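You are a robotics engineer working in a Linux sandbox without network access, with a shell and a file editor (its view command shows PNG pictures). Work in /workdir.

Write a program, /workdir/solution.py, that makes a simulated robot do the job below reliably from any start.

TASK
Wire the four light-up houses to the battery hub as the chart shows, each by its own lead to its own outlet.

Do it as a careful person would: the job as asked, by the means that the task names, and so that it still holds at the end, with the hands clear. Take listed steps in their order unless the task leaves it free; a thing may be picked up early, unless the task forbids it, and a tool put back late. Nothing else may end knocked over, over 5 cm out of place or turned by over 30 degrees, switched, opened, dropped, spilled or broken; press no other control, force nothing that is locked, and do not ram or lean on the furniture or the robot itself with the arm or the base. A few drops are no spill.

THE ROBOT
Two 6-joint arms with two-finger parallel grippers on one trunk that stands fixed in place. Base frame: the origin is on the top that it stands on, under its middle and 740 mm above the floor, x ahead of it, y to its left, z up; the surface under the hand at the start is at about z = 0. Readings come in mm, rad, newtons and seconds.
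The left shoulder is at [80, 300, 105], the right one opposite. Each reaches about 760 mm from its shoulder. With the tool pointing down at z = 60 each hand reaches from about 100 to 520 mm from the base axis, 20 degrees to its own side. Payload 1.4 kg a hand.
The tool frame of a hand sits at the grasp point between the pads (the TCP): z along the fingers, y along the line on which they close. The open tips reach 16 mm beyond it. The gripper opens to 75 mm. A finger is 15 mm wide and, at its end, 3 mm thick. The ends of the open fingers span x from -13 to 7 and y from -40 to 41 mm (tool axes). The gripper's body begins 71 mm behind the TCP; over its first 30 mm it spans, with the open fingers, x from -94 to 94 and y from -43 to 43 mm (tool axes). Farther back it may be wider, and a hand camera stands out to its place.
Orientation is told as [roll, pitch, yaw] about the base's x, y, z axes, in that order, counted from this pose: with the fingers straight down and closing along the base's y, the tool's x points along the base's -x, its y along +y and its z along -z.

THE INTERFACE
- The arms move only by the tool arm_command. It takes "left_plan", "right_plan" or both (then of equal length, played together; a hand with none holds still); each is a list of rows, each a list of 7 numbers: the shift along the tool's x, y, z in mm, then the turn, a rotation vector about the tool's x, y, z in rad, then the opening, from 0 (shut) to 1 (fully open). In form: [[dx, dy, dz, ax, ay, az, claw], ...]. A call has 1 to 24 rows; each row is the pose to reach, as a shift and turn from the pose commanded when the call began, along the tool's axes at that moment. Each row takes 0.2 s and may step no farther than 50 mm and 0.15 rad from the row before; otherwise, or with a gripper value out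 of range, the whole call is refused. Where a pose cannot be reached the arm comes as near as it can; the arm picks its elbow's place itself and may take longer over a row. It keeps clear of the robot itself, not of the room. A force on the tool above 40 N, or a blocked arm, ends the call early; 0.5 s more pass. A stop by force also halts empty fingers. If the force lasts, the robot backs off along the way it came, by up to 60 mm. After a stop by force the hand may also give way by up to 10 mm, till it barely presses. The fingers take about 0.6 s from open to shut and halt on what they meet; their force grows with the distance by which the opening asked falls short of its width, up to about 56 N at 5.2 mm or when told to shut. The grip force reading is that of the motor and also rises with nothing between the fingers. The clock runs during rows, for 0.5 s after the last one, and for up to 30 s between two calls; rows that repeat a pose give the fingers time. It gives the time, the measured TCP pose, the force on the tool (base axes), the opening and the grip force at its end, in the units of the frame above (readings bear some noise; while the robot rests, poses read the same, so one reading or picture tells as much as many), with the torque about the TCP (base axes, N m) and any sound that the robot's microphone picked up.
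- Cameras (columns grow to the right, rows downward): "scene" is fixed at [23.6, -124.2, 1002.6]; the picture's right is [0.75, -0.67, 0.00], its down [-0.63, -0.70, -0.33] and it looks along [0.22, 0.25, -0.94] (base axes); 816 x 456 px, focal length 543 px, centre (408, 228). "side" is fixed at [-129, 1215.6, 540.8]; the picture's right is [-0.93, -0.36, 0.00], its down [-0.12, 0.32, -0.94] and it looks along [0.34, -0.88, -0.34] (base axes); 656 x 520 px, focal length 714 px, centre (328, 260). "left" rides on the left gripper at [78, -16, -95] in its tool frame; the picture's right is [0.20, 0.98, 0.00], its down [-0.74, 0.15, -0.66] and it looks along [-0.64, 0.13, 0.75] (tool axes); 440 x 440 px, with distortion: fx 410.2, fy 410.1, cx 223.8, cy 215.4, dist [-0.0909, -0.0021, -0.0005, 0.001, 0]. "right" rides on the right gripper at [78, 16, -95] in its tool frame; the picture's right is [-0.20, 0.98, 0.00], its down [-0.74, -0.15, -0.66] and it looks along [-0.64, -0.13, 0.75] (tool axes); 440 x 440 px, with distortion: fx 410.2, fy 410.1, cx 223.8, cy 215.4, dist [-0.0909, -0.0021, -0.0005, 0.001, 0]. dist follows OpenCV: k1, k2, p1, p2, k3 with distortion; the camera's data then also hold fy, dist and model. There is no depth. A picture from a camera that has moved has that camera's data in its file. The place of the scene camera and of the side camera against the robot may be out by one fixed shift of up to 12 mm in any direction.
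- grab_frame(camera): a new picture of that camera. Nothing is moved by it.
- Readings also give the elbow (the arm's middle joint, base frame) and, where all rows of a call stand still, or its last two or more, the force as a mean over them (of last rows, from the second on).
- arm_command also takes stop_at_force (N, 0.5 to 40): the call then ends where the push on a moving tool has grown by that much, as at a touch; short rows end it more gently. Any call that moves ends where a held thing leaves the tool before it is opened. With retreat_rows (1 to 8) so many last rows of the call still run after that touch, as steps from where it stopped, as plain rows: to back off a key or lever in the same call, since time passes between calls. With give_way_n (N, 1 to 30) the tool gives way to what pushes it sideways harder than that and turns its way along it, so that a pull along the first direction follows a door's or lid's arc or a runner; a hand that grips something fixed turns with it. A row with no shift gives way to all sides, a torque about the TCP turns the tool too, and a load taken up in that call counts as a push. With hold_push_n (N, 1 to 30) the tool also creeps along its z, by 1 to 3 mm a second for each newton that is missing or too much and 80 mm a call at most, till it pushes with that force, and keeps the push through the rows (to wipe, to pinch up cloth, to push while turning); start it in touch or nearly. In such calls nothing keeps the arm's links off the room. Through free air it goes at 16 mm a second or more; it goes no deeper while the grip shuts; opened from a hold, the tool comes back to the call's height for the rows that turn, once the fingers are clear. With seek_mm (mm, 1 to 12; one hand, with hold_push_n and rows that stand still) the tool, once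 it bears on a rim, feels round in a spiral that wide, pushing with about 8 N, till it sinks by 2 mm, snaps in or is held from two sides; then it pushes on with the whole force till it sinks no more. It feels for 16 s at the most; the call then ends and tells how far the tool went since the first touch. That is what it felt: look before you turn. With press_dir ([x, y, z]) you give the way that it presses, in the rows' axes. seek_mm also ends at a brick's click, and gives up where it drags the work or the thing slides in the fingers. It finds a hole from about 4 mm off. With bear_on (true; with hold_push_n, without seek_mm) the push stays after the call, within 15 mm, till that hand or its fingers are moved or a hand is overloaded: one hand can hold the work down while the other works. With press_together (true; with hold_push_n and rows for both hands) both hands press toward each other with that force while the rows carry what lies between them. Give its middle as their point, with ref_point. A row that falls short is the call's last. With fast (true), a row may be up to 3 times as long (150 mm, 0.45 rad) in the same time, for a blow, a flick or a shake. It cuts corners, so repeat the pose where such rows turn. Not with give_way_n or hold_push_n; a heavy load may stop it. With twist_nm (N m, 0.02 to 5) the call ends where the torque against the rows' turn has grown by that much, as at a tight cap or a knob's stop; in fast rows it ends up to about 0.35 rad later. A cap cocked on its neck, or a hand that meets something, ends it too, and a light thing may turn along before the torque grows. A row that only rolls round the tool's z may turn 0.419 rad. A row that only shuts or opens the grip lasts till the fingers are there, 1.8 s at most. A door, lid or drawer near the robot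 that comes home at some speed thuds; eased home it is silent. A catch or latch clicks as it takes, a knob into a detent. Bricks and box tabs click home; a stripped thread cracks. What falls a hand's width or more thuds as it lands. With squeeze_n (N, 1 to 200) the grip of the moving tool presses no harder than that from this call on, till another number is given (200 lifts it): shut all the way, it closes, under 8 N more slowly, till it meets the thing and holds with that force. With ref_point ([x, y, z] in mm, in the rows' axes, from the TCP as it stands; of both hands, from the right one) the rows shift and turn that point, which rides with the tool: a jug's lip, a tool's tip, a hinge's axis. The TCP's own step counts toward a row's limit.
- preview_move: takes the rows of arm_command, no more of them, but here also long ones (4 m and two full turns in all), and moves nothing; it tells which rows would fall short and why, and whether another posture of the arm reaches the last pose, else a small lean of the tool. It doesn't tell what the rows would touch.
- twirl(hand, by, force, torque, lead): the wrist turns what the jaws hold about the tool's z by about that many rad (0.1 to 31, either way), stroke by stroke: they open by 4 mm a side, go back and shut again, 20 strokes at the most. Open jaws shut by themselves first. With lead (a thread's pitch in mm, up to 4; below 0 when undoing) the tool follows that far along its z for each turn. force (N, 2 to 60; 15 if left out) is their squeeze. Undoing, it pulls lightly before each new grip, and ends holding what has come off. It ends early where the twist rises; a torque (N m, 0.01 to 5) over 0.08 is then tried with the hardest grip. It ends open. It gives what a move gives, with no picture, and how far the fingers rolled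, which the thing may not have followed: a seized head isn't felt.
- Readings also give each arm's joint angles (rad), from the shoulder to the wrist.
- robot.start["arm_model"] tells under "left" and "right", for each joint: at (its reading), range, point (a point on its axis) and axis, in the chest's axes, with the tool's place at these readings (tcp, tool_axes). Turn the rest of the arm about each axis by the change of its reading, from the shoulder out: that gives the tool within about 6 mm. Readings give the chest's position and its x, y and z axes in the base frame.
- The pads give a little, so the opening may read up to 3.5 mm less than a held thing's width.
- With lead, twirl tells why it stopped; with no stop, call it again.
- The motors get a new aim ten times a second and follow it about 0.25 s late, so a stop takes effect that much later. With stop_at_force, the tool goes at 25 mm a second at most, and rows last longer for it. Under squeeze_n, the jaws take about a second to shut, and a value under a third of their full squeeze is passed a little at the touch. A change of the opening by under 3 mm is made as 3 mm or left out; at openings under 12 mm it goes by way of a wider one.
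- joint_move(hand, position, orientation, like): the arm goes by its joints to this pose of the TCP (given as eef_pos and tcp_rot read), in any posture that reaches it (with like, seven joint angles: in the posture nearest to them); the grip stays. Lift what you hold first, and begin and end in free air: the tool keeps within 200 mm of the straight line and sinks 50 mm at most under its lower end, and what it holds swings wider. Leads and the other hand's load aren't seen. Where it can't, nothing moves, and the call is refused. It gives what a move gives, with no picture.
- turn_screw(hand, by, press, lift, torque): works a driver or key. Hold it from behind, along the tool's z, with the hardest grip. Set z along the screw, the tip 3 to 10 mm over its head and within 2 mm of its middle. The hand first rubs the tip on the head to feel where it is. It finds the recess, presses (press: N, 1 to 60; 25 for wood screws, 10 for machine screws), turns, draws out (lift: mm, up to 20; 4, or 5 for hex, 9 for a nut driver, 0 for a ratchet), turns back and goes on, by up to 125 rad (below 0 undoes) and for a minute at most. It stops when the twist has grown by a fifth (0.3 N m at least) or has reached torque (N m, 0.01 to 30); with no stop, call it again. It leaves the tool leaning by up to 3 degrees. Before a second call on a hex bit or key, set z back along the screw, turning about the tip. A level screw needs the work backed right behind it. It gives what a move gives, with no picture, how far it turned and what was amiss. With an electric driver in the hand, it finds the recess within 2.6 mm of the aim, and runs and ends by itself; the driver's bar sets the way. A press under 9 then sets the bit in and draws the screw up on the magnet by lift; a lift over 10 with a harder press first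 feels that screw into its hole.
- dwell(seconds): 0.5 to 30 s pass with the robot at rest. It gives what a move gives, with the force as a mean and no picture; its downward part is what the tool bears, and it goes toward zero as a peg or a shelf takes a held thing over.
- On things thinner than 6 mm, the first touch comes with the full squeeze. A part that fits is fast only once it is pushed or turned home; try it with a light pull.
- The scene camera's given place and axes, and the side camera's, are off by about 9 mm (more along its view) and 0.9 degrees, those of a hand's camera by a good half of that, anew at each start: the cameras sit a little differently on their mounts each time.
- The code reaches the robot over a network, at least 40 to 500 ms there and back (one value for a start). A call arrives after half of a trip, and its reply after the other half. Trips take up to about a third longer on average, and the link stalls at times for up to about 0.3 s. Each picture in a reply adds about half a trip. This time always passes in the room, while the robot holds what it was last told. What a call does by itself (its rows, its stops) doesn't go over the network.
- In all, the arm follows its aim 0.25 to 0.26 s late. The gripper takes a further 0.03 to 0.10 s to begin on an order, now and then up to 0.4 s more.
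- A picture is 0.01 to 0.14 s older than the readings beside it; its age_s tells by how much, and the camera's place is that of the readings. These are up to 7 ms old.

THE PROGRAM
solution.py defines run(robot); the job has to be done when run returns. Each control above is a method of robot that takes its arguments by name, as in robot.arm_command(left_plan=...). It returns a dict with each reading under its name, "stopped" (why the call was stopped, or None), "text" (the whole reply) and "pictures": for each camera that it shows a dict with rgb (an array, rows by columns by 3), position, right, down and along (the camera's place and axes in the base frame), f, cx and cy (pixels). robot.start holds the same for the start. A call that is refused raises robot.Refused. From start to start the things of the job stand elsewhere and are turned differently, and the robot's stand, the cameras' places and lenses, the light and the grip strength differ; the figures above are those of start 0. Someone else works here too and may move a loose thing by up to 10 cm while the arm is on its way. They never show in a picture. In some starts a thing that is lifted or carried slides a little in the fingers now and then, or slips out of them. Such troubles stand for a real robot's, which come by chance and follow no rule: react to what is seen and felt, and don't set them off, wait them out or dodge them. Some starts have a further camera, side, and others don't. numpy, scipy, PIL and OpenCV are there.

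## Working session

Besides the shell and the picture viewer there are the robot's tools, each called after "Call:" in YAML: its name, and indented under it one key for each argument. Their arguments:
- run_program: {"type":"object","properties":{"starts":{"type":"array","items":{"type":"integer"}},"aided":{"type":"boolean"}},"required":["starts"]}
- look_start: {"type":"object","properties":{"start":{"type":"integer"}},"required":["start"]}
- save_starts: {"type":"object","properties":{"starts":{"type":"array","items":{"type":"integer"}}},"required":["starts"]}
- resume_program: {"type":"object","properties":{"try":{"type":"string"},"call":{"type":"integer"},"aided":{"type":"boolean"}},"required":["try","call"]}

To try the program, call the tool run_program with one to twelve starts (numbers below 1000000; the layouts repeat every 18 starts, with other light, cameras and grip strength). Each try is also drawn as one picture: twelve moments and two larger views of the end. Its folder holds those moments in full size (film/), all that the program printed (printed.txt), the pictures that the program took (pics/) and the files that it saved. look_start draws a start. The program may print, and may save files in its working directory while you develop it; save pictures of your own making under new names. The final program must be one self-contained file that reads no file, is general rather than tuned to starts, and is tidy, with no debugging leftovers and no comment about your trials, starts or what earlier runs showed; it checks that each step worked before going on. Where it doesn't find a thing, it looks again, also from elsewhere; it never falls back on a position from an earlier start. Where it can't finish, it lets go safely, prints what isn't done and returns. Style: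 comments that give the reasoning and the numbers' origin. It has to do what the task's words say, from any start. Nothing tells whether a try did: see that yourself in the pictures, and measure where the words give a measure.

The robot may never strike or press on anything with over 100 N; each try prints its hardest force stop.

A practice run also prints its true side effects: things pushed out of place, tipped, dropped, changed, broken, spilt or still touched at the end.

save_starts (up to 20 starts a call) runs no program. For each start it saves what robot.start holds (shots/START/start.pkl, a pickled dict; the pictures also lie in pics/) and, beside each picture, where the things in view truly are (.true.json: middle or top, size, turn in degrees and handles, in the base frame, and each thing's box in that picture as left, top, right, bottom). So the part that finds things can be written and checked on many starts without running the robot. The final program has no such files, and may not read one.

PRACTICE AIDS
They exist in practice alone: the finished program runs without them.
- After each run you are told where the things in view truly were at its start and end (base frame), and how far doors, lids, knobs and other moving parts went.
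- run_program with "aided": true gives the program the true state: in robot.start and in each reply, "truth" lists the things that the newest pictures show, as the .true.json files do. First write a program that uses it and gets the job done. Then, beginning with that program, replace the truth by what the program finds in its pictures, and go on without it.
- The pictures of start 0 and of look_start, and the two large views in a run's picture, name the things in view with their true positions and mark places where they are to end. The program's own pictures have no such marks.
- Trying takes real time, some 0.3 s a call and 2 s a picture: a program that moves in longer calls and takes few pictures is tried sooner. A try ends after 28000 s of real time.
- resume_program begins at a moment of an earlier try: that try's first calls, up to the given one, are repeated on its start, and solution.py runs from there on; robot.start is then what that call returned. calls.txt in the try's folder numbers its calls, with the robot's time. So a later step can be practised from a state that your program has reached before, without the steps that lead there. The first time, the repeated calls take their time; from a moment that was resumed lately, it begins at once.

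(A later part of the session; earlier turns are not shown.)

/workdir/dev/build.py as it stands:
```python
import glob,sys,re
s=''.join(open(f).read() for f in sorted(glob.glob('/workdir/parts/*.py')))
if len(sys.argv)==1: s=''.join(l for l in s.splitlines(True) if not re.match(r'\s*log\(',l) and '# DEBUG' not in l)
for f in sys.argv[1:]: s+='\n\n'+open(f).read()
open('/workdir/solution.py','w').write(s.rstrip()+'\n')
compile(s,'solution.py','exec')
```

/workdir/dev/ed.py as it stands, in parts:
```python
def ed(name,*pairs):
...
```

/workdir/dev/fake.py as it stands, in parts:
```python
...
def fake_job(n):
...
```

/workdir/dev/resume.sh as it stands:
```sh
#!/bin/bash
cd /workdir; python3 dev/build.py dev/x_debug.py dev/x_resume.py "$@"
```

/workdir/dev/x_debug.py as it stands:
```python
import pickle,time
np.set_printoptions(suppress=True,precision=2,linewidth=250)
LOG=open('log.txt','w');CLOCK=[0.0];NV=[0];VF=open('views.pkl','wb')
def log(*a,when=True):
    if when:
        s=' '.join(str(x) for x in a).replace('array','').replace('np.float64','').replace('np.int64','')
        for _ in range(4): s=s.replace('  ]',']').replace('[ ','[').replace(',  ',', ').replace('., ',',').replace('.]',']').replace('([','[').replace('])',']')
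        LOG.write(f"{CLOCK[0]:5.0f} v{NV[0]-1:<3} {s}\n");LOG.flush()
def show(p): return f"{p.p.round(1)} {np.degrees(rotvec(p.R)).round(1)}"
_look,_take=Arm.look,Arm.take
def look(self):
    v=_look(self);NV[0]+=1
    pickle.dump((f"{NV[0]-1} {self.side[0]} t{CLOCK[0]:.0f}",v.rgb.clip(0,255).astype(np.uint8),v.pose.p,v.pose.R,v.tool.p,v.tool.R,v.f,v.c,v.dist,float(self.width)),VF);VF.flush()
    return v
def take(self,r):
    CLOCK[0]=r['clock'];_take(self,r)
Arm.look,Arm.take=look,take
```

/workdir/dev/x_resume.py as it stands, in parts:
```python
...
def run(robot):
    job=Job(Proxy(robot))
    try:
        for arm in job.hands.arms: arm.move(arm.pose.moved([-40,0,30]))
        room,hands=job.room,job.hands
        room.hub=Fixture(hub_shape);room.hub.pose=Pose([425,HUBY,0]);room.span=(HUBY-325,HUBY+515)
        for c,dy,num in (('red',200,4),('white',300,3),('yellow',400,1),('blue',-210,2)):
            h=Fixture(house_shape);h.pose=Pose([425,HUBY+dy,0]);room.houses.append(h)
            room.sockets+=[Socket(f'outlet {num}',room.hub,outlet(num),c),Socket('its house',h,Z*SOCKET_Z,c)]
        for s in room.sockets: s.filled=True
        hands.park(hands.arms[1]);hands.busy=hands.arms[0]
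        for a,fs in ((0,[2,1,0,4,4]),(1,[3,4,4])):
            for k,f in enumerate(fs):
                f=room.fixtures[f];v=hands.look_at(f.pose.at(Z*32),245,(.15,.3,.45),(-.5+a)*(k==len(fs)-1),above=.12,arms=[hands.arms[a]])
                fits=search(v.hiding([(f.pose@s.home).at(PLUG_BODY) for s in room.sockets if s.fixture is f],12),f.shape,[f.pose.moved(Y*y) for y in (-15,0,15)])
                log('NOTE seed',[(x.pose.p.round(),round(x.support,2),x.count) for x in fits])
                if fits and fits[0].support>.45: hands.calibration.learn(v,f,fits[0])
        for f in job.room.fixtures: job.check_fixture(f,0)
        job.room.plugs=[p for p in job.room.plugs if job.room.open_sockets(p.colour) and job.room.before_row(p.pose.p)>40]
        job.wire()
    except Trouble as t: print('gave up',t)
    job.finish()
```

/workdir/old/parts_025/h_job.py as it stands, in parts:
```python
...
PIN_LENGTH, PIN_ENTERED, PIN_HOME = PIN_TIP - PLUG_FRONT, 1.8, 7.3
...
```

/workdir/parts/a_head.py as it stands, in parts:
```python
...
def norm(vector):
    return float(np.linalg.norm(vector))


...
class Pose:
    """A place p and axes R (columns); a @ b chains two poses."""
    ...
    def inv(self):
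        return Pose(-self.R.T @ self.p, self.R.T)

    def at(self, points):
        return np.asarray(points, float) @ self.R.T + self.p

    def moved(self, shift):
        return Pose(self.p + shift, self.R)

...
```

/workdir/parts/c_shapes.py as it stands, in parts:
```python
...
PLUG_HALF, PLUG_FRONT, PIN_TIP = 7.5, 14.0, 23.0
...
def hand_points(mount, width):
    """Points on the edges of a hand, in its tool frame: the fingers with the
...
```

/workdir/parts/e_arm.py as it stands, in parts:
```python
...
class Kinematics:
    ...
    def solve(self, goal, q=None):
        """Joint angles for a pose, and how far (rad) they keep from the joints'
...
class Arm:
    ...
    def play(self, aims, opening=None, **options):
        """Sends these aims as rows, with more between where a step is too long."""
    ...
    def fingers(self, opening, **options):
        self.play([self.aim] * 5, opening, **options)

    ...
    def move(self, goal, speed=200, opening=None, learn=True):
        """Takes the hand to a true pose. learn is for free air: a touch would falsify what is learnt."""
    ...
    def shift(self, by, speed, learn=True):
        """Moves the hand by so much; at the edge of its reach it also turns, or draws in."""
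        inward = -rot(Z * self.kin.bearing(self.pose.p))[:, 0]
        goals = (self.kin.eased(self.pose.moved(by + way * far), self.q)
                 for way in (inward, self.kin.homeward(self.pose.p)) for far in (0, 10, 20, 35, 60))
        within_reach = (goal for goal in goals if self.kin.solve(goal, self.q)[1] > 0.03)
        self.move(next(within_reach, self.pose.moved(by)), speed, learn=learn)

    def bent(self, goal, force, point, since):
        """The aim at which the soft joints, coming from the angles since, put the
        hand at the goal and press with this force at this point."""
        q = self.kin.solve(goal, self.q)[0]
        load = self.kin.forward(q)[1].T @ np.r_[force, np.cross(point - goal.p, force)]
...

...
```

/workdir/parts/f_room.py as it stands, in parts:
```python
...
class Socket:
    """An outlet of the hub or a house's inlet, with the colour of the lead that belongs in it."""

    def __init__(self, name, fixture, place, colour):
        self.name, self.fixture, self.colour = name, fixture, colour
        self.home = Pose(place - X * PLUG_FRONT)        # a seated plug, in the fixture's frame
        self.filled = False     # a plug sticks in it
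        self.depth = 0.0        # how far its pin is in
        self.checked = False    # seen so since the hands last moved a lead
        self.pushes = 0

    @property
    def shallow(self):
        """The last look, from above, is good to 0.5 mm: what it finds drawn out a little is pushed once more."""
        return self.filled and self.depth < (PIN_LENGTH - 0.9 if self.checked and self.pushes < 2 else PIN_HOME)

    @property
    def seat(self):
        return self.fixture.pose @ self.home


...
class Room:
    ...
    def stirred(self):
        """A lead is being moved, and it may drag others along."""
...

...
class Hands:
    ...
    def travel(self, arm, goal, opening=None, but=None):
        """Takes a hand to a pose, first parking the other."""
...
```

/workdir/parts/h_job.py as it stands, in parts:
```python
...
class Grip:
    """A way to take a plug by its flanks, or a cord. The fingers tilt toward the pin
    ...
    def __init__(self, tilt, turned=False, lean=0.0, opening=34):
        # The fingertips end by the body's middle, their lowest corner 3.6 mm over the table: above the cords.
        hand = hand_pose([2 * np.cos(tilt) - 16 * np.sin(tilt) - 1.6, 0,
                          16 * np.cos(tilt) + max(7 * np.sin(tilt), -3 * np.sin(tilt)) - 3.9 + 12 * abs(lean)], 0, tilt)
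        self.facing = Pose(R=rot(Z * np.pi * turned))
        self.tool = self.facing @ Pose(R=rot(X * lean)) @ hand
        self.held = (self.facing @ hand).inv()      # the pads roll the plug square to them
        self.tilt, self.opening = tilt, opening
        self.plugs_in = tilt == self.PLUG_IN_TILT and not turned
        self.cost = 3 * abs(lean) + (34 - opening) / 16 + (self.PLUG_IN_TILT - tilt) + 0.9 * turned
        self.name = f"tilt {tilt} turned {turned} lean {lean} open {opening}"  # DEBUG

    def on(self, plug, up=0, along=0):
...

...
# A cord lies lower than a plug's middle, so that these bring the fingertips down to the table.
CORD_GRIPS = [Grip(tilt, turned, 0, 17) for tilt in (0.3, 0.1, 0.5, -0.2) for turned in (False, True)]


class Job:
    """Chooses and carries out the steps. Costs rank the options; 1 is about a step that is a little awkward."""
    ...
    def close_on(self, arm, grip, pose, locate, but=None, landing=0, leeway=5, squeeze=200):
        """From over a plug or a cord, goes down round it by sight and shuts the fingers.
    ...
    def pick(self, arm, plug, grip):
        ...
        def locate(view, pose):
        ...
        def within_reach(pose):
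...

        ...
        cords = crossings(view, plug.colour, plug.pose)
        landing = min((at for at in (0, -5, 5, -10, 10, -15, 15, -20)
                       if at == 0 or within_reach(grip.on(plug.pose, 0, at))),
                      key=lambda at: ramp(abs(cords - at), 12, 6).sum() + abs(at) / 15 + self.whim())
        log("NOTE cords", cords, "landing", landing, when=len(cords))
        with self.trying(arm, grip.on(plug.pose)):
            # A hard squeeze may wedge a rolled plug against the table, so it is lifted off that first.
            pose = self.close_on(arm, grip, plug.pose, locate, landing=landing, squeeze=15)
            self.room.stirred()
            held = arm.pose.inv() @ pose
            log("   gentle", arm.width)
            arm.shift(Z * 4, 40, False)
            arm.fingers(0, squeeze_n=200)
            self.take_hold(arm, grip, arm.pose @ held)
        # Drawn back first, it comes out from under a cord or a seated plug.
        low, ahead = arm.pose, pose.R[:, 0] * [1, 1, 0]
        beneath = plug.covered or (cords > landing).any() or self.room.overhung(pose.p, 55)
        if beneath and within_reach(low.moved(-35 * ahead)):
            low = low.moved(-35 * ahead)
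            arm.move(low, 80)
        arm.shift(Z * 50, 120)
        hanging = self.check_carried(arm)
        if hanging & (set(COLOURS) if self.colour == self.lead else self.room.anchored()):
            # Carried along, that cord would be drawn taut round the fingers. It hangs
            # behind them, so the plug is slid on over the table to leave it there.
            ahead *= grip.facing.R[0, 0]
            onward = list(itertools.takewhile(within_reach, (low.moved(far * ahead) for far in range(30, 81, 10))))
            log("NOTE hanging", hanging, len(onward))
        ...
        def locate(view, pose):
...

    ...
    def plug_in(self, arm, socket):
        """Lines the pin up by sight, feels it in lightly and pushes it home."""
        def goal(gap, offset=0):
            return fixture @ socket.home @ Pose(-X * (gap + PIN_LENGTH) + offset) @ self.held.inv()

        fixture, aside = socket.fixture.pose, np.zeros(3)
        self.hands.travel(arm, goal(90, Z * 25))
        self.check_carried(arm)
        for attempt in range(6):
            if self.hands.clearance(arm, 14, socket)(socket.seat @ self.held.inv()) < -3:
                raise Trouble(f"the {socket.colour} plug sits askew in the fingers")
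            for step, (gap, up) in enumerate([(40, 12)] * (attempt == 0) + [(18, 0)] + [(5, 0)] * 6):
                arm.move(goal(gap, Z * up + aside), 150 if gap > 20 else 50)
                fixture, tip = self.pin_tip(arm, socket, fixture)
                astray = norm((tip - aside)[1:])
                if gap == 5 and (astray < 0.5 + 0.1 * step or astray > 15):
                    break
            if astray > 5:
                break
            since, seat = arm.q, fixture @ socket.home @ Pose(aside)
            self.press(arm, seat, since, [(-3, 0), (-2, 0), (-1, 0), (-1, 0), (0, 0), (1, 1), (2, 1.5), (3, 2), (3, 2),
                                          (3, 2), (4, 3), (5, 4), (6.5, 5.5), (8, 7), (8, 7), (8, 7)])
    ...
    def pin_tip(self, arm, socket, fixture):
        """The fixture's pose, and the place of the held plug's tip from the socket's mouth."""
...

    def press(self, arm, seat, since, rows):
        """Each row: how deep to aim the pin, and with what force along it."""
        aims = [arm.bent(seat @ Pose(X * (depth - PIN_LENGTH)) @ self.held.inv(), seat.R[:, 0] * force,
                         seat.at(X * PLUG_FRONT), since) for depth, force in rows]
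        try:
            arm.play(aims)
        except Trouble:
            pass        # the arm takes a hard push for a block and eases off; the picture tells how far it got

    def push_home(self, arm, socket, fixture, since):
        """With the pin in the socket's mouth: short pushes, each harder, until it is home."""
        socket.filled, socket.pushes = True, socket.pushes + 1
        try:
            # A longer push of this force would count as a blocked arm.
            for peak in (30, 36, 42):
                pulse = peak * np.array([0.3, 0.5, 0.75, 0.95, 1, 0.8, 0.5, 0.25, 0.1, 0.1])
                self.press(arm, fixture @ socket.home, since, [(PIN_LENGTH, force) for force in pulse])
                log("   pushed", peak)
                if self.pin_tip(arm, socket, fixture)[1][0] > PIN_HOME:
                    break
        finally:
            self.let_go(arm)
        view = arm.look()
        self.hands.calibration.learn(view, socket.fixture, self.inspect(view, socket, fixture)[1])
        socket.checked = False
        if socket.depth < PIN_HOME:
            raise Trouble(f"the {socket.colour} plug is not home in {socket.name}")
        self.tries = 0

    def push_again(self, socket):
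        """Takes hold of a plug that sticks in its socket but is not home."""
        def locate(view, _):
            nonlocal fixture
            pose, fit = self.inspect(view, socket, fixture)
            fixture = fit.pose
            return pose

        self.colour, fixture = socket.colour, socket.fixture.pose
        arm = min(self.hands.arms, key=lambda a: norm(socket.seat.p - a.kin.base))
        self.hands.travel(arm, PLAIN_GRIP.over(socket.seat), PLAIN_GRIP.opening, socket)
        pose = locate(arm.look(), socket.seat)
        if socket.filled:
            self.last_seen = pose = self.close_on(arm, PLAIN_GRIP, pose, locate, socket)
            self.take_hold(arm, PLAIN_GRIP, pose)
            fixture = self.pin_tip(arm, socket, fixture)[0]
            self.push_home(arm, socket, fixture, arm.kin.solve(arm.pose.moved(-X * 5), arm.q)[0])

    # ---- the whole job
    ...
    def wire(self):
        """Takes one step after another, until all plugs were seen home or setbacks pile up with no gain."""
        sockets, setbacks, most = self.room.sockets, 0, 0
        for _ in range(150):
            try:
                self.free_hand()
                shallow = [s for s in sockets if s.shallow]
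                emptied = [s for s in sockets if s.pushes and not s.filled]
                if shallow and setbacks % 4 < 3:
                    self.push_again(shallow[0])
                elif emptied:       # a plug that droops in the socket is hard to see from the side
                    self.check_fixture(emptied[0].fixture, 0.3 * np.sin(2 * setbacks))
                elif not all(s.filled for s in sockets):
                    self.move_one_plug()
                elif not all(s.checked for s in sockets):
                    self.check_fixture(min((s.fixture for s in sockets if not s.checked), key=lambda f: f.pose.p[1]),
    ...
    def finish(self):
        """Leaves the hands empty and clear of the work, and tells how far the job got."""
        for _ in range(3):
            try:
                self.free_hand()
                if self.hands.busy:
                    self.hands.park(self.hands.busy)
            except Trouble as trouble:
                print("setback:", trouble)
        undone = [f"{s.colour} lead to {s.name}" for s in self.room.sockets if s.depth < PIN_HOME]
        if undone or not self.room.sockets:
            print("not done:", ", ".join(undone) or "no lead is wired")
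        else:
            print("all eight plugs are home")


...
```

View /workdir/dev/t.png

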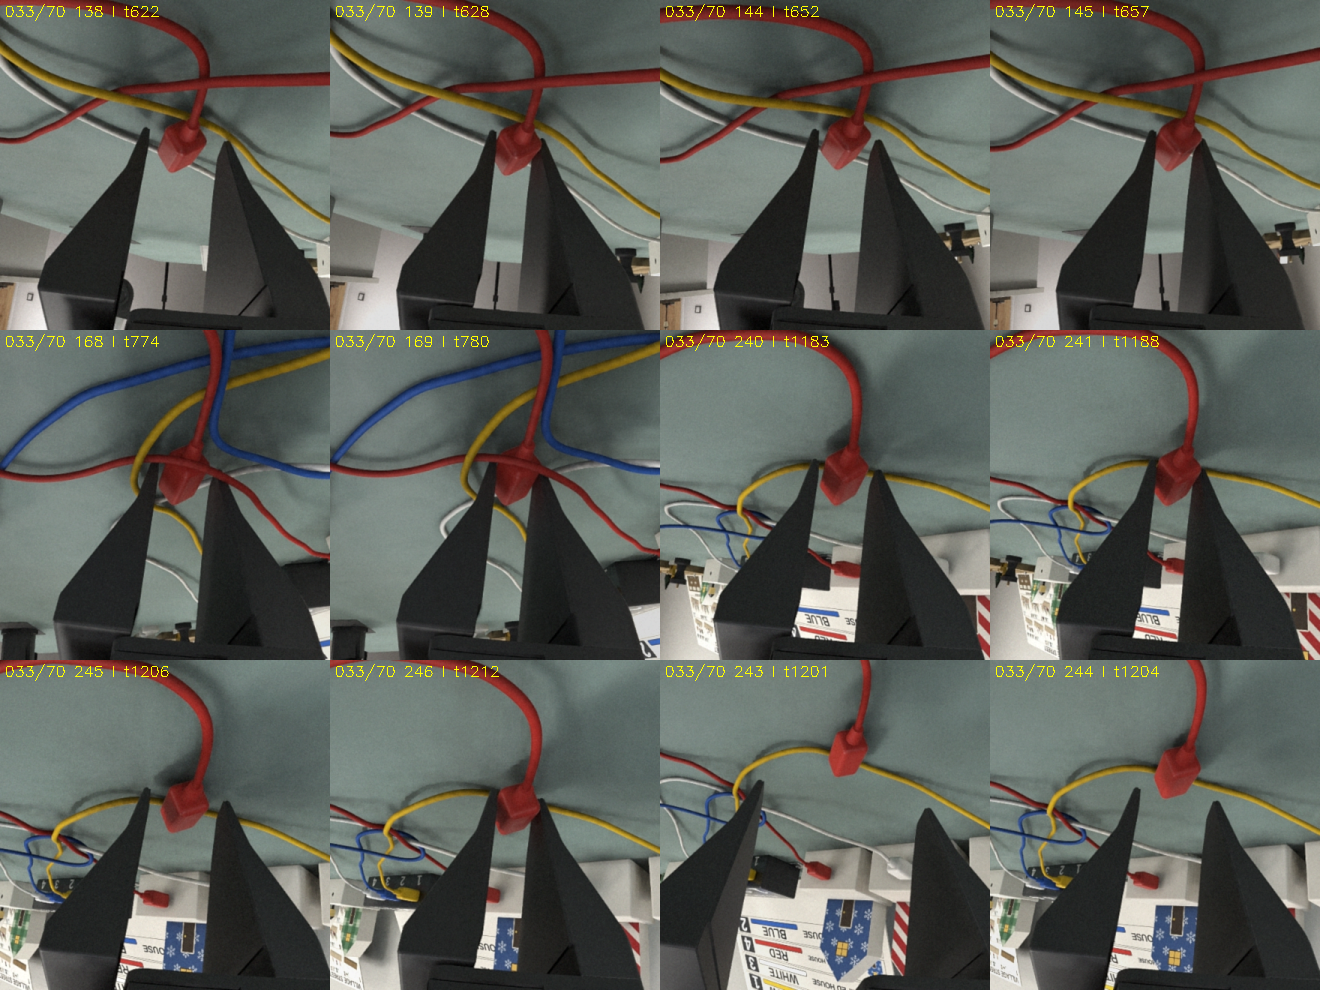

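```bash
cd /workdir && cat parts/c_shapes.py | sed -n 1,191p; cat > dev/t_lean.py <<'EOF'
exec(open('/workdir/dev/fake.py').read())
job=fake_job(7)
for arm in job.hands.arms:
  for tilt in (.5,.3,.1,-.35):
    out=[]
    for lean in (0,.3,-.3,.45,-.45):
        g=Grip(tilt,False,lean,26);P=g.on(Pose([0,0,9.6])).at(hand_points(arm.mount,26));far=np.linalg.norm(P,axis=1)>60
        out.append((lean,P[:,2].min().round(1),P[far,2].min().round(1)))
    print(arm.side,tilt,[tuple(map(float,o)) for o in out])
EOF
python3 dev/t_lean.py
```

```text
# ---------------------------------------------------------------- the things' shapes
# All sizes were measured in hand-camera pictures, scaled by the plug's 15 mm.

def box(low, high):
    return np.array(list(itertools.product(*zip(low, high))), float)


def circle(centre, radius, count=16):
    """Round the x axis, anticlockwise as seen from -x."""
    angle = np.arange(count) * 2 * np.pi / count
    return np.c_[np.zeros(count), -np.cos(angle), np.sin(angle)] * radius + centre


def rounded_box(half, radius):
    ways = np.array([w for w in itertools.product(range(4), repeat=3) if max(w) == 3], float)
    ways /= np.linalg.norm(ways, axis=1, keepdims=True)
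    return np.vstack([signs * (np.array(half) - radius + radius * ways) for signs in box([-1] * 3, [1] * 3)])


# A plug's frame lies in the middle of its body, x along the pin.
PLUG_HALF, PLUG_FRONT, PIN_TIP = 7.5, 14.0, 23.0
CORD_LENGTH = 470.0
# How far the pin is in. Its detent is met at 3 mm and gives way at 5.6 at the latest.
PIN_LENGTH, PIN_ENTERED, PIN_HOME = PIN_TIP - PLUG_FRONT, 1.8, 7.3
PLUG_BODY = rounded_box((PLUG_FRONT, PLUG_HALF, PLUG_HALF), 3.1)
PLUG_PIN = np.vstack([circle(X * PLUG_FRONT, 2.6), circle(X * (PIN_TIP - 1.3), 2.6), circle(X * (PIN_TIP - 0.3), 2)])
PLUG_BOOT = np.vstack([circle(-X * PLUG_FRONT, 4.0), circle(-X * 23, 2.7)])


def plug_shape(colour, edge=leaving):
    """A loose plug: the outlines of its body, its boot and its metal pin."""
    def shape(view, pose):
        boot, normal = silhouette(view, pose, PLUG_BOOT, 2, [PLUG_BODY])
        flank = boot[:, 0] > -22.5      # the cord goes on from the boot's end
        return [(*silhouette(view, pose, PLUG_BODY, 2.5, [PLUG_BOOT, PLUG_PIN]), edge(colour)),
                (boot[flank], normal[flank], edge(colour)),
                (*silhouette(view, pose, PLUG_PIN, 1.5, [PLUG_BODY]), contrast)]
    return shape


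def seated_shape(colour):
    """A plug in its socket; a plinth or the hub lies behind most of its outline."""
    def shape(view, pose):
        boot, normal = silhouette(view, pose, PLUG_BOOT, 2, [PLUG_BODY])
        flank = boot[:, 0] > -22.5
        return [(*silhouette(view, pose, PLUG_BODY, 2, [PLUG_BOOT]), bounding(colour)),
                (boot[flank], normal[flank], bounding(colour))]
    return shape


def held_shape(colour, tool):
    """The outline of a plug's body between the fingers, but for what the finger
    on the camera's side hides."""
    def shape(view, pose):
        finger = min((tool.at(tip) for tip in finger_parts(14)[:2]), key=lambda tip: norm(tip[0] - view.pose.p))
        return [(*silhouette(view, pose, PLUG_BODY, 1.5, [PLUG_BOOT, pose.inv().at(finger)]), bounding(colour))]
    return shape


def finger_parts(width):
    """Both fingers in the tool's frame, each as a tip and a root: flat on the
    camera's side, wedge-shaped ahead and outside."""
    knee = [(7, 1, -11), (7, 7.6, -11), (-28.4, 0.8, -11), (-28.4, 3, -11)]
    tip = [(7, -0.1, 16), (7, 2.9, 16), (-2.8, -0.1, 16), (-10.7, 0.1, 10.8)]
    root = [(7, 22.8, -47.4), (1.8, 27.8, -54.7), (1.8, 2.7, -54.7), (-60, 1.7, -50), (-60, 8, -50)]
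    return [(np.array(part + knee) + Y * width / 2) * [1, side, 1] for part in (tip, root) for side in (-1, 1)]


FINGER_RAILS = box((-50, -100, -80), (8, 100, -66))


def strung(corners, gap=9):
    """Points along a line through these corners."""
    corners = np.array(corners, float)
    return np.vstack([np.linspace(a, b, int(norm(b - a) / gap) + 2) for a, b in zip(corners, corners[1:])])


def hand_points(mount, width):
    """Points on the edges of a hand, in its tool frame: the fingers with the
    beak that stands out ahead of them, the body, the wrist and the camera."""
    finger = strung([(-10, 5, -11), (-45, 28, -55), (-94, 28, -55), (-94, 0, -52), (-70, 8, -44), (-47, 5, -33),
                     (-10.7, 1, 10.8), (-2.8, 0, 16), (7, 2.9, 16), (7, 7.6, -11), (7, 22.8, -47), (2, 28, -55),
                     (-45, 28, -55)]) + Y * width / 2
    body = strung([(8, 0, -71), (8, 43, -71), (-94, 43, -71), (-94, 0, -71), (-80, 35, -130), (-140, 35, -130),
                   (-140, 35, -200), (-90, 45, -270), (-10, 45, -270), (-12, 35, -85)], 15)
    camera = np.vstack([mount.at(box((-13, -13, -26), (13, 13, 0))), strung([mount.p - 12 * Z, (-12, 0, -110)], 15)])
    return np.vstack([finger, finger * [1, -1, 1], body, body * [1, -1, 1], camera])


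def finger_shape(width):
    parts = finger_parts(width)

    def shape(view, pose):
        groups = []
        for k, part in enumerate(parts):
            points, normal = silhouette(view, pose, part, 2, [parts[(k + 2) % 4]])
            groups.append((points[points[:, 2] > -32], -normal[points[:, 2] > -32], darker))
        return groups
    return shape


# The digits printed on the hub and the chart, 100 high: x, y of their outlines.
DIGITS = {
    1: [[36, 0, 36, 15, 13, 15, 13, 100, -5, 100, -30, 84, -30, 68, -6, 83, -6, 15, -31, 15, -31, 0]],
    2: [[35, 0, 35, 16, -12, 16, -4, 26, 23, 50, 31, 63, 33, 71, 32, 82, 29, 89, 21, 96, 9, 101, -10, 101,
         -21, 96, -29, 89, -35, 73, -14, 72, -10, 82, 0, 86, 10, 82, 13, 71, 7, 60, -19, 36, -31, 22,
         -35, 14, -35, 0]],
    3: [[29, 9, 35, 23, 34, 34, 27, 46, 11, 51, 23, 56, 30, 64, 33, 75, 30, 86, 24, 94, 13, 100, -6, 101,
         -18, 98, -30, 89, -35, 74, -15, 73, -12, 81, -5, 85, 3, 85, 9, 82, 12, 74, 11, 67, 5, 60, -11, 59,
         -11, 43, 1, 42, 10, 39, 14, 33, 14, 25, 9, 17, 0, 15, -12, 18, -17, 29, -37, 27, -35, 19, -29, 8,
         -15, 0, 5, -1, 23, 4]],
    4: [[26, 20, 40, 20, 40, 35, 26, 35, 26, 100, 4, 100, -38, 35, -38, 20, 7, 20, 7, 0, 26, 0],
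        [7, 35, -22, 35, 8, 82]],
}


def digit_outlines(digit, foot, up):
    """A digit that stands on foot and reads from -x; up is as long as it is high."""
    outlines = [np.reshape(outline, (-1, 2)) / 100 for outline in DIGITS[digit]]
    return [foot - np.outer(o[:, 0], Y * norm(up)) + np.outer(o[:, 1], up) for o in outlines]


def digit_edges(digit, foot, up):
    return [s for o in digit_outlines(digit, foot, up) for s in loop(o, np.cross(-Y, up) / norm(up))]


# The frames of the hub and the houses lie on the table under the middle of the
# face with the sockets; x points into that face.
SOCKET_Z, FIXTURE_TOP = 32.0, 50.0
OUTLET_GAP, HUB_HALF, HUB_DEPTH = 40.0, 84.0, 68.0
PLINTH_HALF, PLINTH_DEPTH = 42.0, 84.0
FRONT_X, FRONT_HALF, EAVES_Z, RIDGE_Z = 49.8, 35.0, 112.0, 147.0


def outlet(number):
    return np.array([0, (2.5 - number) * OUTLET_GAP, SOCKET_Z])


HUB_LINES = [
    Lines([s for n in DIGITS for s in digit_edges(n, outlet(n) + [0, 0.3, -28.4], Z * 13.6)]),
    Lines([s for n in DIGITS for s in digit_edges(n, outlet(n) + [4.3, 0.1, 18], X * 28.9)], gap=3),
    Lines([s for n in DIGITS for s in loop(circle(outlet(n), 3.55, 24), -X)], thin_line)]


def hub_shape(view, pose):
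    """The small digits, the large ones on top and the outlets' rings."""
    return [lines(view, pose) for lines in HUB_LINES]


def on_front(*corners):
    return [(FRONT_X, y, z) for y, z in corners]


PLINTH = box((0, -PLINTH_HALF, 1.5), (PLINTH_DEPTH, PLINTH_HALF, FIXTURE_TOP - 0.15))
HOUSE_LINES = [
    Lines(loop(circle(Z * SOCKET_Z, 3.3, 24)[::-1], -X), gap=0.8),
    Lines([(*on_front((-FRONT_HALF, 49.85), (FRONT_HALF, 49.85)), Z)], gap=2.5),
    Lines(loop(on_front((-7.7, 50), (7.7, 50), (7.7, 83.1), (-7.7, 83.1)), -X)[1:]
          + loop(on_front((7.4, 102), (-7.4, 102), (-7.4, 116.6), (7.4, 116.6)), -X), gap=2.5)]


def house_shape(view, pose):
    """The socket, the foot of the house's front, its door and window, and the plinth."""
    points, normal = silhouette(view, pose, PLINTH, 4)
    near = points[:, 0] < 30     # farther back, neighbours and the chart lie behind it
    return [lines(view, pose) for lines in HOUSE_LINES] + [(points[near], normal[near], darker)]


# The chart's frame lies in its lowest number's square, x into the card, z up
# along it. The card leans back by 0.5 rad, about 210 mm behind the hub's face.
CHART_ROWS = np.outer(np.arange(4), Z * 50.0)
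# The fields of a row: their middle's y and z, and their half sizes.
CHART_SQUARE, CHART_BAR = (0, 0, 24.8, 19.8), (107.1, -11.8, 73.9, 6.3)
CHART_NAME, CHART_ICON = (280, 0, 65, 19), (369, -7, 13, 12.5)


def patch(centre, y, z, half_y, half_z, count=2):
    """A grid of points over an upright rectangle."""
    return np.array([(0, y + a * half_y, z + b * half_z) for a in np.linspace(-1, 1, count)
                     for b in np.linspace(-1, 1, count)]) + centre


CHART_LINES = [Lines([s for row in CHART_ROWS for s in loop(patch(row, *field)[[0, 2, 3, 1]], -X)], gap=gap)
               for field, gap in ((CHART_SQUARE, 4), (CHART_BAR, 10))]
CHART_DIGITS = {n: Lines(digit_edges(n, Z * -16.3, Z * 33)) for n in DIGITS}


def chart_shape(view, pose):
    """The dark squares with the outlets' numbers and the bars in the leads' colours."""
    return [lines(view, pose) for lines in CHART_LINES]
left 0.5 [(0.0, 5.7, 48.4), (0.3, 4.6, 41.3), (-0.3, 4.6, 41.3), (0.45, 4.0, 36.4), (-0.45, 4.0, 36.4)]
left 0.3 [(0.0, 5.7, 52.1), (0.3, 4.6, 44.9), (-0.3, 4.6, 44.9), (0.45, 4.0, 39.8), (-0.45, 4.0, 39.8)]
left 0.1 [(0.0, 5.7, 53.1), (0.3, 4.6, 43.2), (-0.3, 4.6, 43.2), (0.45, 4.0, 40.2), (-0.45, 4.0, 40.2)]
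left -0.35 [(0.0, 5.8, 32.5), (0.3, 5.5, 29.8), (-0.3, 5.5, 29.8), (0.45, 5.4, 25.1), (-0.45, 5.4, 25.1)]
right 0.5 [(0.0, 5.7, 48.4), (0.3, 4.6, 41.3), (-0.3, 4.6, 41.3), (0.45, 4.0, 36.4), (-0.45, 4.0, 36.4)]
right 0.3 [(0.0, 5.7, 52.1), (0.3, 4.6, 44.9), (-0.3, 4.6, 44.9), (0.45, 4.0, 39.8), (-0.45, 4.0, 39.8)]
right 0.1 [(0.0, 5.7, 53.1), (0.3, 4.6, 43.2), (-0.3, 4.6, 43.2), (0.45, 4.0, 40.2), (-0.45, 4.0, 40.2)]
right -0.35 [(0.0, 5.8, 32.5), (0.3, 5.5, 29.8), (-0.3, 5.5, 29.8), (0.45, 5.4, 25.1), (-0.45, 5.4, 25.1)]
```

```bash
cd /workdir && python3 - <<'EOF'
import sys;sys.path.insert(0,'/workdir/dev')
from ed import ed
ed('h',
"        self.tilt, self.opening = tilt, opening\n",
"        self.tilt, self.turned, self.opening = tilt, turned, opening\n",
"""            self.room.stirred()
            held = arm.pose.inv() @ pose
            log("   gentle", arm.width)
""",
"""            self.room.stirred()
            log("   gentle", arm.width)
            # Its cord's twist may hold it up on an edge. The pads then stick on its corners, 19 mm apart;
            # leaning one way or the other, they meet its faces.
            for leaning in (Grip(grip.tilt, grip.turned, lean, 26) for lean in (0.45, -0.45)):
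                if arm.width > 17.5 and within_reach(leaning.on(pose)) and within_reach(leaning.on(pose, 19)):
                    arm.fingers(30)
                    arm.shift(Z * 16, 60)
                    pose = self.close_on(arm, leaning, pose, locate, landing=landing, squeeze=15)
                    log("NOTE leaned", leaning.name, arm.width)
            held = arm.pose.inv() @ pose
""",
"""        self.hands.travel(arm, goal(90, Z * 25))
""",
"""        self.hands.travel(arm, goal(65, Z * 45))
""",
"""            for step, (gap, up) in enumerate([(40, 12)] * (attempt == 0) + [(18, 0)] + [(5, 0)] * 6):
                arm.move(goal(gap, Z * up + aside), 150 if gap > 20 else 50)
""",
"""            # It comes down close to the face: from behind, it would sweep a cord that arches there into the gap.
            for step, (gap, up) in enumerate([(20, 35)] * (attempt == 0) + [(16, 0)] + [(5, 0)] * 6):
                arm.move(goal(gap, Z * up + aside), 150 if up else 60)
""",
("    def press(self, arm, seat, since, rows):", "        try:\n            arm.play(aims)"),
"""    def press(self, arm, seat, since, rows, way=X):
        \"\"\"Each row: how deep to aim the pin, and with what force; way is the force's, in the seat's frame.\"\"\"
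        aims = [arm.bent(seat @ Pose(X * (depth - PIN_LENGTH)) @ self.held.inv(), seat.R @ way * force,
                         seat.at(X * PLUG_FRONT), since) for depth, force in rows]
""",
("            # A longer push of this force would count as a blocked arm.", "                log(\"   pushed\", peak)"),
"""            for peak in (30, 36, 42):
                self.press(arm, fixture @ socket.home, since, [(PIN_LENGTH, force) for force in peak * PULSE])
""",
("    def push_again(self, socket):", "        def locate(view, _):"),
"""    def pull_out(self, arm, socket, fixture):
        \"\"\"Tells whether the held plug came out. The soft arm springs back as it does, so the pulls
        are no harder than need be, and slant up from the table.\"\"\"
        self.room.stirred()
        for peak in (14, 18, 23, 29, 36):
            self.press(arm, fixture @ socket.home, arm.q, [(-15, force) for force in peak * PULSE], 0.5 * Z - X)
            log("NOTE pulled", peak)
            if self.pin_tip(arm, socket, fixture)[1][0] < 0:
                socket.filled, socket.depth = False, 0.0
                return True
        return False

    def push_again(self, socket):
        \"\"\"Takes hold of a plug that sticks in its socket but is not home. If three pushes have
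        not done it, a cord is pinched behind it, and it is plugged in anew.\"\"\"
""",
"""            self.push_home(arm, socket, fixture, arm.kin.solve(arm.pose.moved(-X * 5), arm.q)[0])
""",
"""            if socket.pushes in (3, 6) and self.pull_out(arm, socket, fixture):
                self.plug_in(arm, socket)
            else:
                self.push_home(arm, socket, fixture, arm.kin.solve(arm.pose.moved(-X * 5), arm.q)[0])
""",
"                shallow = [s for s in sockets if s.shallow]\n",
"                shallow = [s for s in sockets if s.shallow and s.pushes < 10]\n",
"for s in self.room.sockets if s.depth < PIN_HOME]",
"for s in self.room.sockets if s.shallow or not s.filled]",
"""CORD_GRIPS = [Grip(tilt, turned, 0, 17) for tilt in (0.3, 0.1, 0.5, -0.2) for turned in (False, True)]
""",
"""CORD_GRIPS = [Grip(tilt, turned, 0, 17) for tilt in (0.3, 0.1, 0.5, -0.2) for turned in (False, True)]
# A hard push or pull, row by row, as parts of its peak; a longer one would count as a blocked arm.
PULSE = np.array([0.3, 0.5, 0.75, 0.95, 1, 0.8, 0.5, 0.25, 0.1, 0.1])
""")
ed('f',
("        \"\"\"The last look, from above, is good to 0.5 mm", "\n    @property\n    def seat"),
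"""        \"\"\"The last look, from above, is good to 0.8 mm, and better than those in between.
        A pinched cord keeps a plug 1.5 mm out.\"\"\"
        needed = PIN_LENGTH - (0.9 if self.pushes < 2 else 1.2) if self.checked else PIN_HOME
        return self.filled and self.depth < needed
""")
EOF
cat dev/ed.py; grep -n "def shallow" -A8 parts/f_room.py; grep -n "def press" -A62 parts/h_job.py
```

```text
def ed(name,*pairs):
    import glob
    p=glob.glob(f'/workdir/parts/{name}*.py')[0];s=open(p).read()
    for a,b in zip(pairs[::2],pairs[1::2]):
        if isinstance(a,tuple):
            assert s.count(a[0])==1,(name,s.count(a[0]),a[0]);i=s.index(a[0]);j=s.index(a[1],i+1) if a[1] else len(s);s=s[:i]+b+s[j:]
        else:
            assert s.count(a)==1,(name,s.count(a),a);s=s.replace(a,b)
    open(p,'w').write(s)
31:    def shallow(self):
32-        """The last look, from above, is good to 0.8 mm, and better than those in between.
33-        A pinched cord keeps a plug 1.5 mm out."""
34-        needed = PIN_LENGTH - (0.9 if self.pushes < 2 else 1.2) if self.checked else PIN_HOME
35-        return self.filled and self.depth < needed
36-
37-    @property
38-    def seat(self):
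39-        return self.fixture.pose @ self.home
504:    def press(self, arm, seat, since, rows, way=X):
505-        """Each row: how deep to aim the pin, and with what force; way is the force's, in the seat's frame."""
506-        aims = [arm.bent(seat @ Pose(X * (depth - PIN_LENGTH)) @ self.held.inv(), seat.R @ way * force,
507-                         seat.at(X * PLUG_FRONT), since) for depth, force in rows]
508-        try:
509-            arm.play(aims)
510-        except Trouble:
511-            pass        # the arm takes a hard push for a block and eases off; the picture tells how far it got
512-
513-    def push_home(self, arm, socket, fixture, since):
514-        """With the pin in the socket's mouth: short pushes, each harder, until it is home."""
515-        socket.filled, socket.pushes = True, socket.pushes + 1
516-        try:
517-            for peak in (30, 36, 42):
518-                self.press(arm, fixture @ socket.home, since, [(PIN_LENGTH, force) for force in peak * PULSE])
519-                log("   pushed", peak)
520-                if self.pin_tip(arm, socket, fixture)[1][0] > PIN_HOME:
521-                    break
522-        finally:
523-            self.let_go(arm)
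524-        view = arm.look()
525-        self.hands.calibration.learn(view, socket.fixture, self.inspect(view, socket, fixture)[1])
526-        socket.checked = False
527-        if socket.depth < PIN_HOME:
528-            raise Trouble(f"the {socket.colour} plug is not home in {socket.name}")
529-        self.tries = 0
530-
531-    def pull_out(self, arm, socket, fixture):
532-        """Tells whether the held plug came out. The soft arm springs back as it does, so the pulls
533-        are no harder than need be, and slant up from the table."""
534-        self.room.stirred()
535-        for peak in (14, 18, 23, 29, 36):
536-            self.press(arm, fixture @ socket.home, arm.q, [(-15, force) for force in peak * PULSE], 0.5 * Z - X)
537-            log("NOTE pulled", peak)
538-            if self.pin_tip(arm, socket, fixture)[1][0] < 0:
539-                socket.filled, socket.depth = False, 0.0
540-                return True
541-        return False
542-
543-    def push_again(self, socket):
544-        """Takes hold of a plug that sticks in its socket but is not home. If three pushes have
545-        not done it, a cord is pinched behind it, and it is plugged in anew."""
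546-        def locate(view, _):
547-            nonlocal fixture
548-            pose, fit = self.inspect(view, socket, fixture)
549-            fixture = fit.pose
550-            return pose
551-
552-        self.colour, fixture = socket.colour, socket.fixture.pose
553-        arm = min(self.hands.arms, key=lambda a: norm(socket.seat.p - a.kin.base))
554-        self.hands.travel(arm, PLAIN_GRIP.over(socket.seat), PLAIN_GRIP.opening, socket)
555-        pose = locate(arm.look(), socket.seat)
556-        if socket.filled:
557-            self.last_seen = pose = self.close_on(arm, PLAIN_GRIP, pose, locate, socket)
558-            self.take_hold(arm, PLAIN_GRIP, pose)
559-            fixture = self.pin_tip(arm, socket, fixture)[0]
560-            if socket.pushes in (3, 6) and self.pull_out(arm, socket, fixture):
561-                self.plug_in(arm, socket)
562-            else:
563-                self.push_home(arm, socket, fixture, arm.kin.solve(arm.pose.moved(-X * 5), arm.q)[0])
564-
565-    # ---- the whole job
566-
```

```bash
cd /workdir && sed -i 's/        job.wire()/        job.order=list(COLOURS)\n        job.wire()/' dev/x_resume.py && bash dev/resume.sh && python3 dev/lint.py x; awk '$2>1170 && $2<1180' runs/033_start70/calls.txt | head; grep -n "CHOOSE" runs/033_start70/log.txt | sed -n 14,30p | cut -c1-140
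```

```text
attr never read set()
2236 lines; >120: 0 max 120
685 1170.8 s arm_command
686 1171.1 s grab_frame
687 1174.8 s arm_command
688 1176.3 s arm_command
689 1176.5 s grab_frame
690 1178.5 s arm_command
691 1178.8 s grab_frame
345:  641 v141 CHOOSE red [288. 136.  16] -116 left tilt 0.5 turned False lean 0.15 open 26 outlet 4 5.6
369:  687 v149 CHOOSE cord red end [306. 163.   3] at [278. 218.   3] to [220.  360.    7.5] left tilt -0.2 turned True lean 0 open 17
410:  758 v164 CHOOSE red [276. 270.  -4] -92 left tilt 0.5 turned False lean -0.15 open 26 outlet 4 3.7
414:  766 v165 CHOOSE red [263. 266.  12] -92 left tilt 0.3 turned False lean 0.15 open 26 None 5.8
427:  789 v170 CHOOSE red [266. 268.   9] -93 left tilt 0.1 turned False lean 0 open 34 None 6.1
449:  824 v179 CHOOSE blue [152. 209.   8] -120 left tilt 0.5 turned False lean -0.15 open 26 outlet 2 5.3
478:  883 v193 CHOOSE blue [212. 378.   8] -135 left tilt 0.1 turned True lean 0 open 34 None 5.7
482:  889 v194 CHOOSE blue [208. 329.  13] 178 left tilt -0.35 turned True lean 0 open 34 None 6.2
498:  931 v202 CHOOSE blue [177. 129.  20] 132 right tilt 0.5 turned False lean 0 open 26 its house 4.2
505:  956 v204 CHOOSE blue [182. 135.  11] 161 right tilt 0.5 turned False lean -0.3 open 26 its house 6.2
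513:  971 v206 CHOOSE cord blue end [195. 142.   3] at [219. 136.   3] to [240.  -20.    7.5] left tilt 0.3 turned False lean 0 open 17
517:  983 v207 CHOOSE blue [177. 135.  14] 171 right tilt 0.5 turned False lean -0.15 open 26 its house 4.1
522: 1000 v208 CHOOSE blue [157. 138.   5] 49 left tilt 0.3 turned True lean 0 open 34 None 6.2
527: 1022 v209 CHOOSE blue [180. 129.  21] 113 left tilt -0.35 turned True lean 0.3 open 26 None 8.6
551: 1063 v221 CHOOSE blue [179. 145.  16] 117 right tilt 0.5 turned False lean 0.15 open 26 its house 5.5
566: 1094 v225 CHOOSE red [255. 228.  11] -73 left tilt 0.5 turned False lean 0 open 34 outlet 4 2.7
583: 1130 v229 CHOOSE cord red end [252. 250.   3] at [196. 274.   3] to [200.  400.    7.5] left tilt -0.2 turned True lean 0 open 17
```

Call:
resume_program:
  try: "033_start79"
  call: 647

```text
start 79: the program ran to its end; ended at 1121 s after 137 calls; force stops 0; side effects: none; picture: runs/034_start79/film.png
truly, at the start (base frame, mm): yellow lead middle [233.0, -113.0, 2.0]; yellow plug middle [209.0, 33.0, 8.0], turned -93.0 degrees; yellow plug middle [253.0, 17.0, 8.0], turned -71.0 degrees; white lead middle [353.0, 255.0, 2.0]; white plug middle [353.0, 108.0, 8.0], turned -95.0 degrees; white plug middle [394.0, 130.0, 8.0], turned -79.0 degrees; red lead middle [371.0, -164.0, 2.0]; red plug middle [351.0, -18.0, 8.0], turned -85.0 degrees; red plug middle [395.0, -34.0, 8.0], turned -101.0 degrees; blue lead middle [262.0, 298.0, 2.0]; blue plug middle [247.0, 151.0, 8.0], turned -91.0 degrees; blue plug middle [290.0, 169.0, 8.0], turned -94.0 degrees; tall turned pedestal middle [405.0, -355.0, 36.0], turned 0.0 degrees; lamp post middle [490.0, -348.0, 41.0], turned 0.0 degrees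; short turned pedestal middle [330.0, -365.0, 26.0], turned 0.0 degrees; gold deer middle [410.0, -442.0, 28.0], turned -95.0 degrees
truly, at the end (base frame, mm): yellow lead middle [309.0, 226.0, 10.0]; yellow plug middle [411.0, 400.0, 32.0], turned 33.0 degrees; yellow plug middle [411.0, 60.0, 32.0], turned -80.0 degrees; white lead middle [360.0, 141.0, 16.0]; white plug middle [411.0, 300.0, 32.0], turned -96.0 degrees; white plug middle [411.0, -20.0, 32.0], turned -91.0 degrees; red lead middle [317.0, 69.0, 11.0]; red plug middle [411.0, -60.0, 32.0], turned 35.0 degrees; red plug middle [411.0, 200.0, 32.0], turned 75.0 degrees; blue lead middle [332.0, -112.0, 11.0]; blue plug middle [411.0, 20.0, 32.0], turned 101.0 degrees; blue plug middle [411.0, -210.0, 32.0], turned -177.0 degrees; checked village house middle [250.0, -532.0, 53.0], turned -91.0 degrees; gingham village house middle [322.0, -532.0, 53.0], turned -94.0 degrees; snow roof middle [252.0, -395.0, 24.0], turned -87.0 degrees; short turned pedestal middle [330.0, -442.0, 26.0], turned 0.0 degrees
model given
all eight plugs are home
```

```bash
cd /workdir; grep -n -B6 -A42 "NOTE pulled" runs/034_start79/log.txt | grep -v "sight" | cut -c1-130 | head -70; tail -3 runs/034_start79/printed.txt
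```

```text
119- 1067 v42    inspect red its house [-0.9  0.4 -0.5] [0.8 -0.8  0.1] support 0.89 101 inside 0.99
120- 1067 v42     down 0 0 miss [-0.3  0.2 -1.1] [-0.4 -0.1 -0.2]
121- 1070 v43      hold [-0.6  0.1 -0.9] [-1.2 -0.6  0.4] w 14.2 known 0.69 best 0.98 97
123- 1070 v44     tip [7.9 0.3 0. ] [0.3 -1.5  0.3]
124: 1073 v44  NOTE pulled 14
126- 1073 v45     tip [-37.   -4.3  -7.6] [-0.6  2.8 -1.6]
127- 1075 v45    travel left 1 legs to [327. 200.  92] miss [-0.2 -0.1 -0.7]
128- 1075 v46      hold [-0.4  0.1 -1. ] [-1.6 -1.1  0.1] w 14.0 known 0.93 best 0.94 96
130- 1077 v47     tip [-19.3  -1.6  35.8] [0.   0.1 -0.4]
132- 1079 v48     tip [-13.8   0.3  -0.4] [0.  -1.2  0.1]
134- 1081 v49     tip [-4.3 -0.9  1. ] [-0.2 -0.1 -0.4]
136- 1082 v50     tip [-4.7 -0.7  0.6] [-0.3  0.1 -0.2]
138- 1084 v51     tip [-4.6  0.1  0.6] [-0.1 -0.  -0. ]
140- 1088 v52     tip [3.3 0.3 0. ] [0.6  0.9 -0.1]
141- 1090 v52     pushed 30
143- 1090 v53     tip [10.   0.3  0.2] [0.3  0.1 -0.2]
145- 1095 v54    inspect red its house [1.5  0.5 -0.5] [4.  0.5 0.9] support 0.9 94 inside 1.0
146- 1098 v54    travel left 1 legs to [250. 470. 200] miss [-1.5 -1.3  1.8]
147- 1102 v54    travel right 1 legs to [380. -204.  135] miss [-0.4  0.6 -4. ]
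149- 1102 v55    inspect blue its house [-0.  -0.2 -0.3] [-3.1  0.2 -1. ] support 0.95 84 inside 1.0
150- 1104 v55    travel right 1 legs to [366.   6. 129] miss [0.9  2.6 -3.6]
152- 1104 v56    inspect red outlet 4 [0.2 0.2 0.1] [0.7  0.  -0.4] support 1.0 76 inside 1.0
154- 1104 v56    inspect white outlet 3 [0.2 0.  0.2] [1.4 -0.   0.1] support 1.0 77 inside 1.0
156- 1104 v56    inspect yellow outlet 1 [-0.1  0.   0.5] [-2.1 -1.  -0.6] support 1.0 84 inside 1.0
158- 1104 v56    inspect blue outlet 2 [-0.  -0.1  0.4] [-0.2  0.6  0.4] support 1.0 79 inside 1.0
159- 1110 v56    travel right 1 legs to [250. -470.  200] miss [-0.1 -0.9 -1.6]
160- 1114 v56    travel left 1 legs to [382. 201. 138] miss [-0.9 -2.  -0.9]
162- 1114 v57    inspect red its house [0.4  0.2 -0.4] [3.7 0.5 0.7] support 0.98 83 inside 1.0
163- 1116 v57    travel left 1 legs to [380. 302. 138] miss [-1.4 -0.7 -0.5]
165- 1116 v58    inspect white its house [0.1 -0.  -0.3] [0.8 0.5 0.7] support 1.0 82 inside 1.0
166- 1118 v58    travel left 1 legs to [379. 402. 138] miss [-0.1  1.3  2.1]
model given
all eight plugs are home
```

Call:
resume_program:
  try: "033_start70"
  call: 686

```text
start 70: the program ran to its end; ended at 1174 s after 3 calls; force stops 0; side effects: none; picture: runs/035_start70/film.png
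truly, at the start (base frame, mm): yellow lead middle [290.0, -161.0, 3.0]; yellow plug middle [185.0, -57.0, 8.0], turned -122.0 degrees; yellow plug middle [230.0, -43.0, 8.0], turned -122.0 degrees; white lead middle [302.0, 275.0, 2.0]; white plug middle [316.0, 126.0, 8.0], turned -54.0 degrees; white plug middle [345.0, 163.0, 8.0], turned -63.0 degrees; red lead middle [287.0, -201.0, 4.0]; red plug middle [321.0, -59.0, 8.0], turned -104.0 degrees; red plug middle [358.0, -89.0, 8.0], turned -121.0 degrees; blue lead middle [229.0, 335.0, 2.0]; blue plug middle [213.0, 189.0, 8.0], turned -91.0 degrees; blue plug middle [256.0, 206.0, 8.0], turned -94.0 degrees; tall turned pedestal middle [405.0, -355.0, 36.0], turned 0.0 degrees; lamp post middle [490.0, -348.0, 41.0], turned 0.0 degrees; short turned pedestal middle [330.0, -365.0, 26.0], turned 0.0 degrees; gold deer middle [410.0, -442.0, 28.0], turned -95.0 degrees
truly, at the end (base frame, mm): yellow lead middle [311.0, 243.0, 13.0]; yellow plug middle [411.0, 400.0, 32.0], turned 26.0 degrees; yellow plug middle [411.0, 60.0, 32.0], turned 40.0 degrees; white lead middle [302.0, 142.0, 12.0]; white plug middle [411.0, -20.0, 32.0], turned -156.0 degrees; white plug middle [411.0, 300.0, 32.0], turned -139.0 degrees; red lead middle [236.0, 271.0, 8.0]; red plug middle [265.0, 340.0, 12.0], turned -145.0 degrees; red plug middle [411.0, 200.0, 32.0], turned 3.0 degrees; blue lead middle [293.0, 131.0, 15.0]; blue plug middle [411.0, 20.0, 32.0], turned -94.0 degrees; blue plug middle [185.0, 143.0, 14.0], turned 118.0 degrees; checked village house middle [250.0, -532.0, 53.0], turned -91.0 degrees; gingham village house middle [322.0, -532.0, 53.0], turned -94.0 degrees; snow roof middle [252.0,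 -395.0, 24.0], turned -87.0 degrees; short turned pedestal middle [330.0, -442.0, 26.0], turned 0.0 degrees
model given
gave up a pose is out of reach
not done: no lead is wired
```

```bash
cd /workdir && sed -i 's/arm.move(arm.pose.moved(\[-40,0,30\]))/arm.shift(Z*30,100)/' dev/x_resume.py && bash dev/resume.sh
```

```text
(no output)
```

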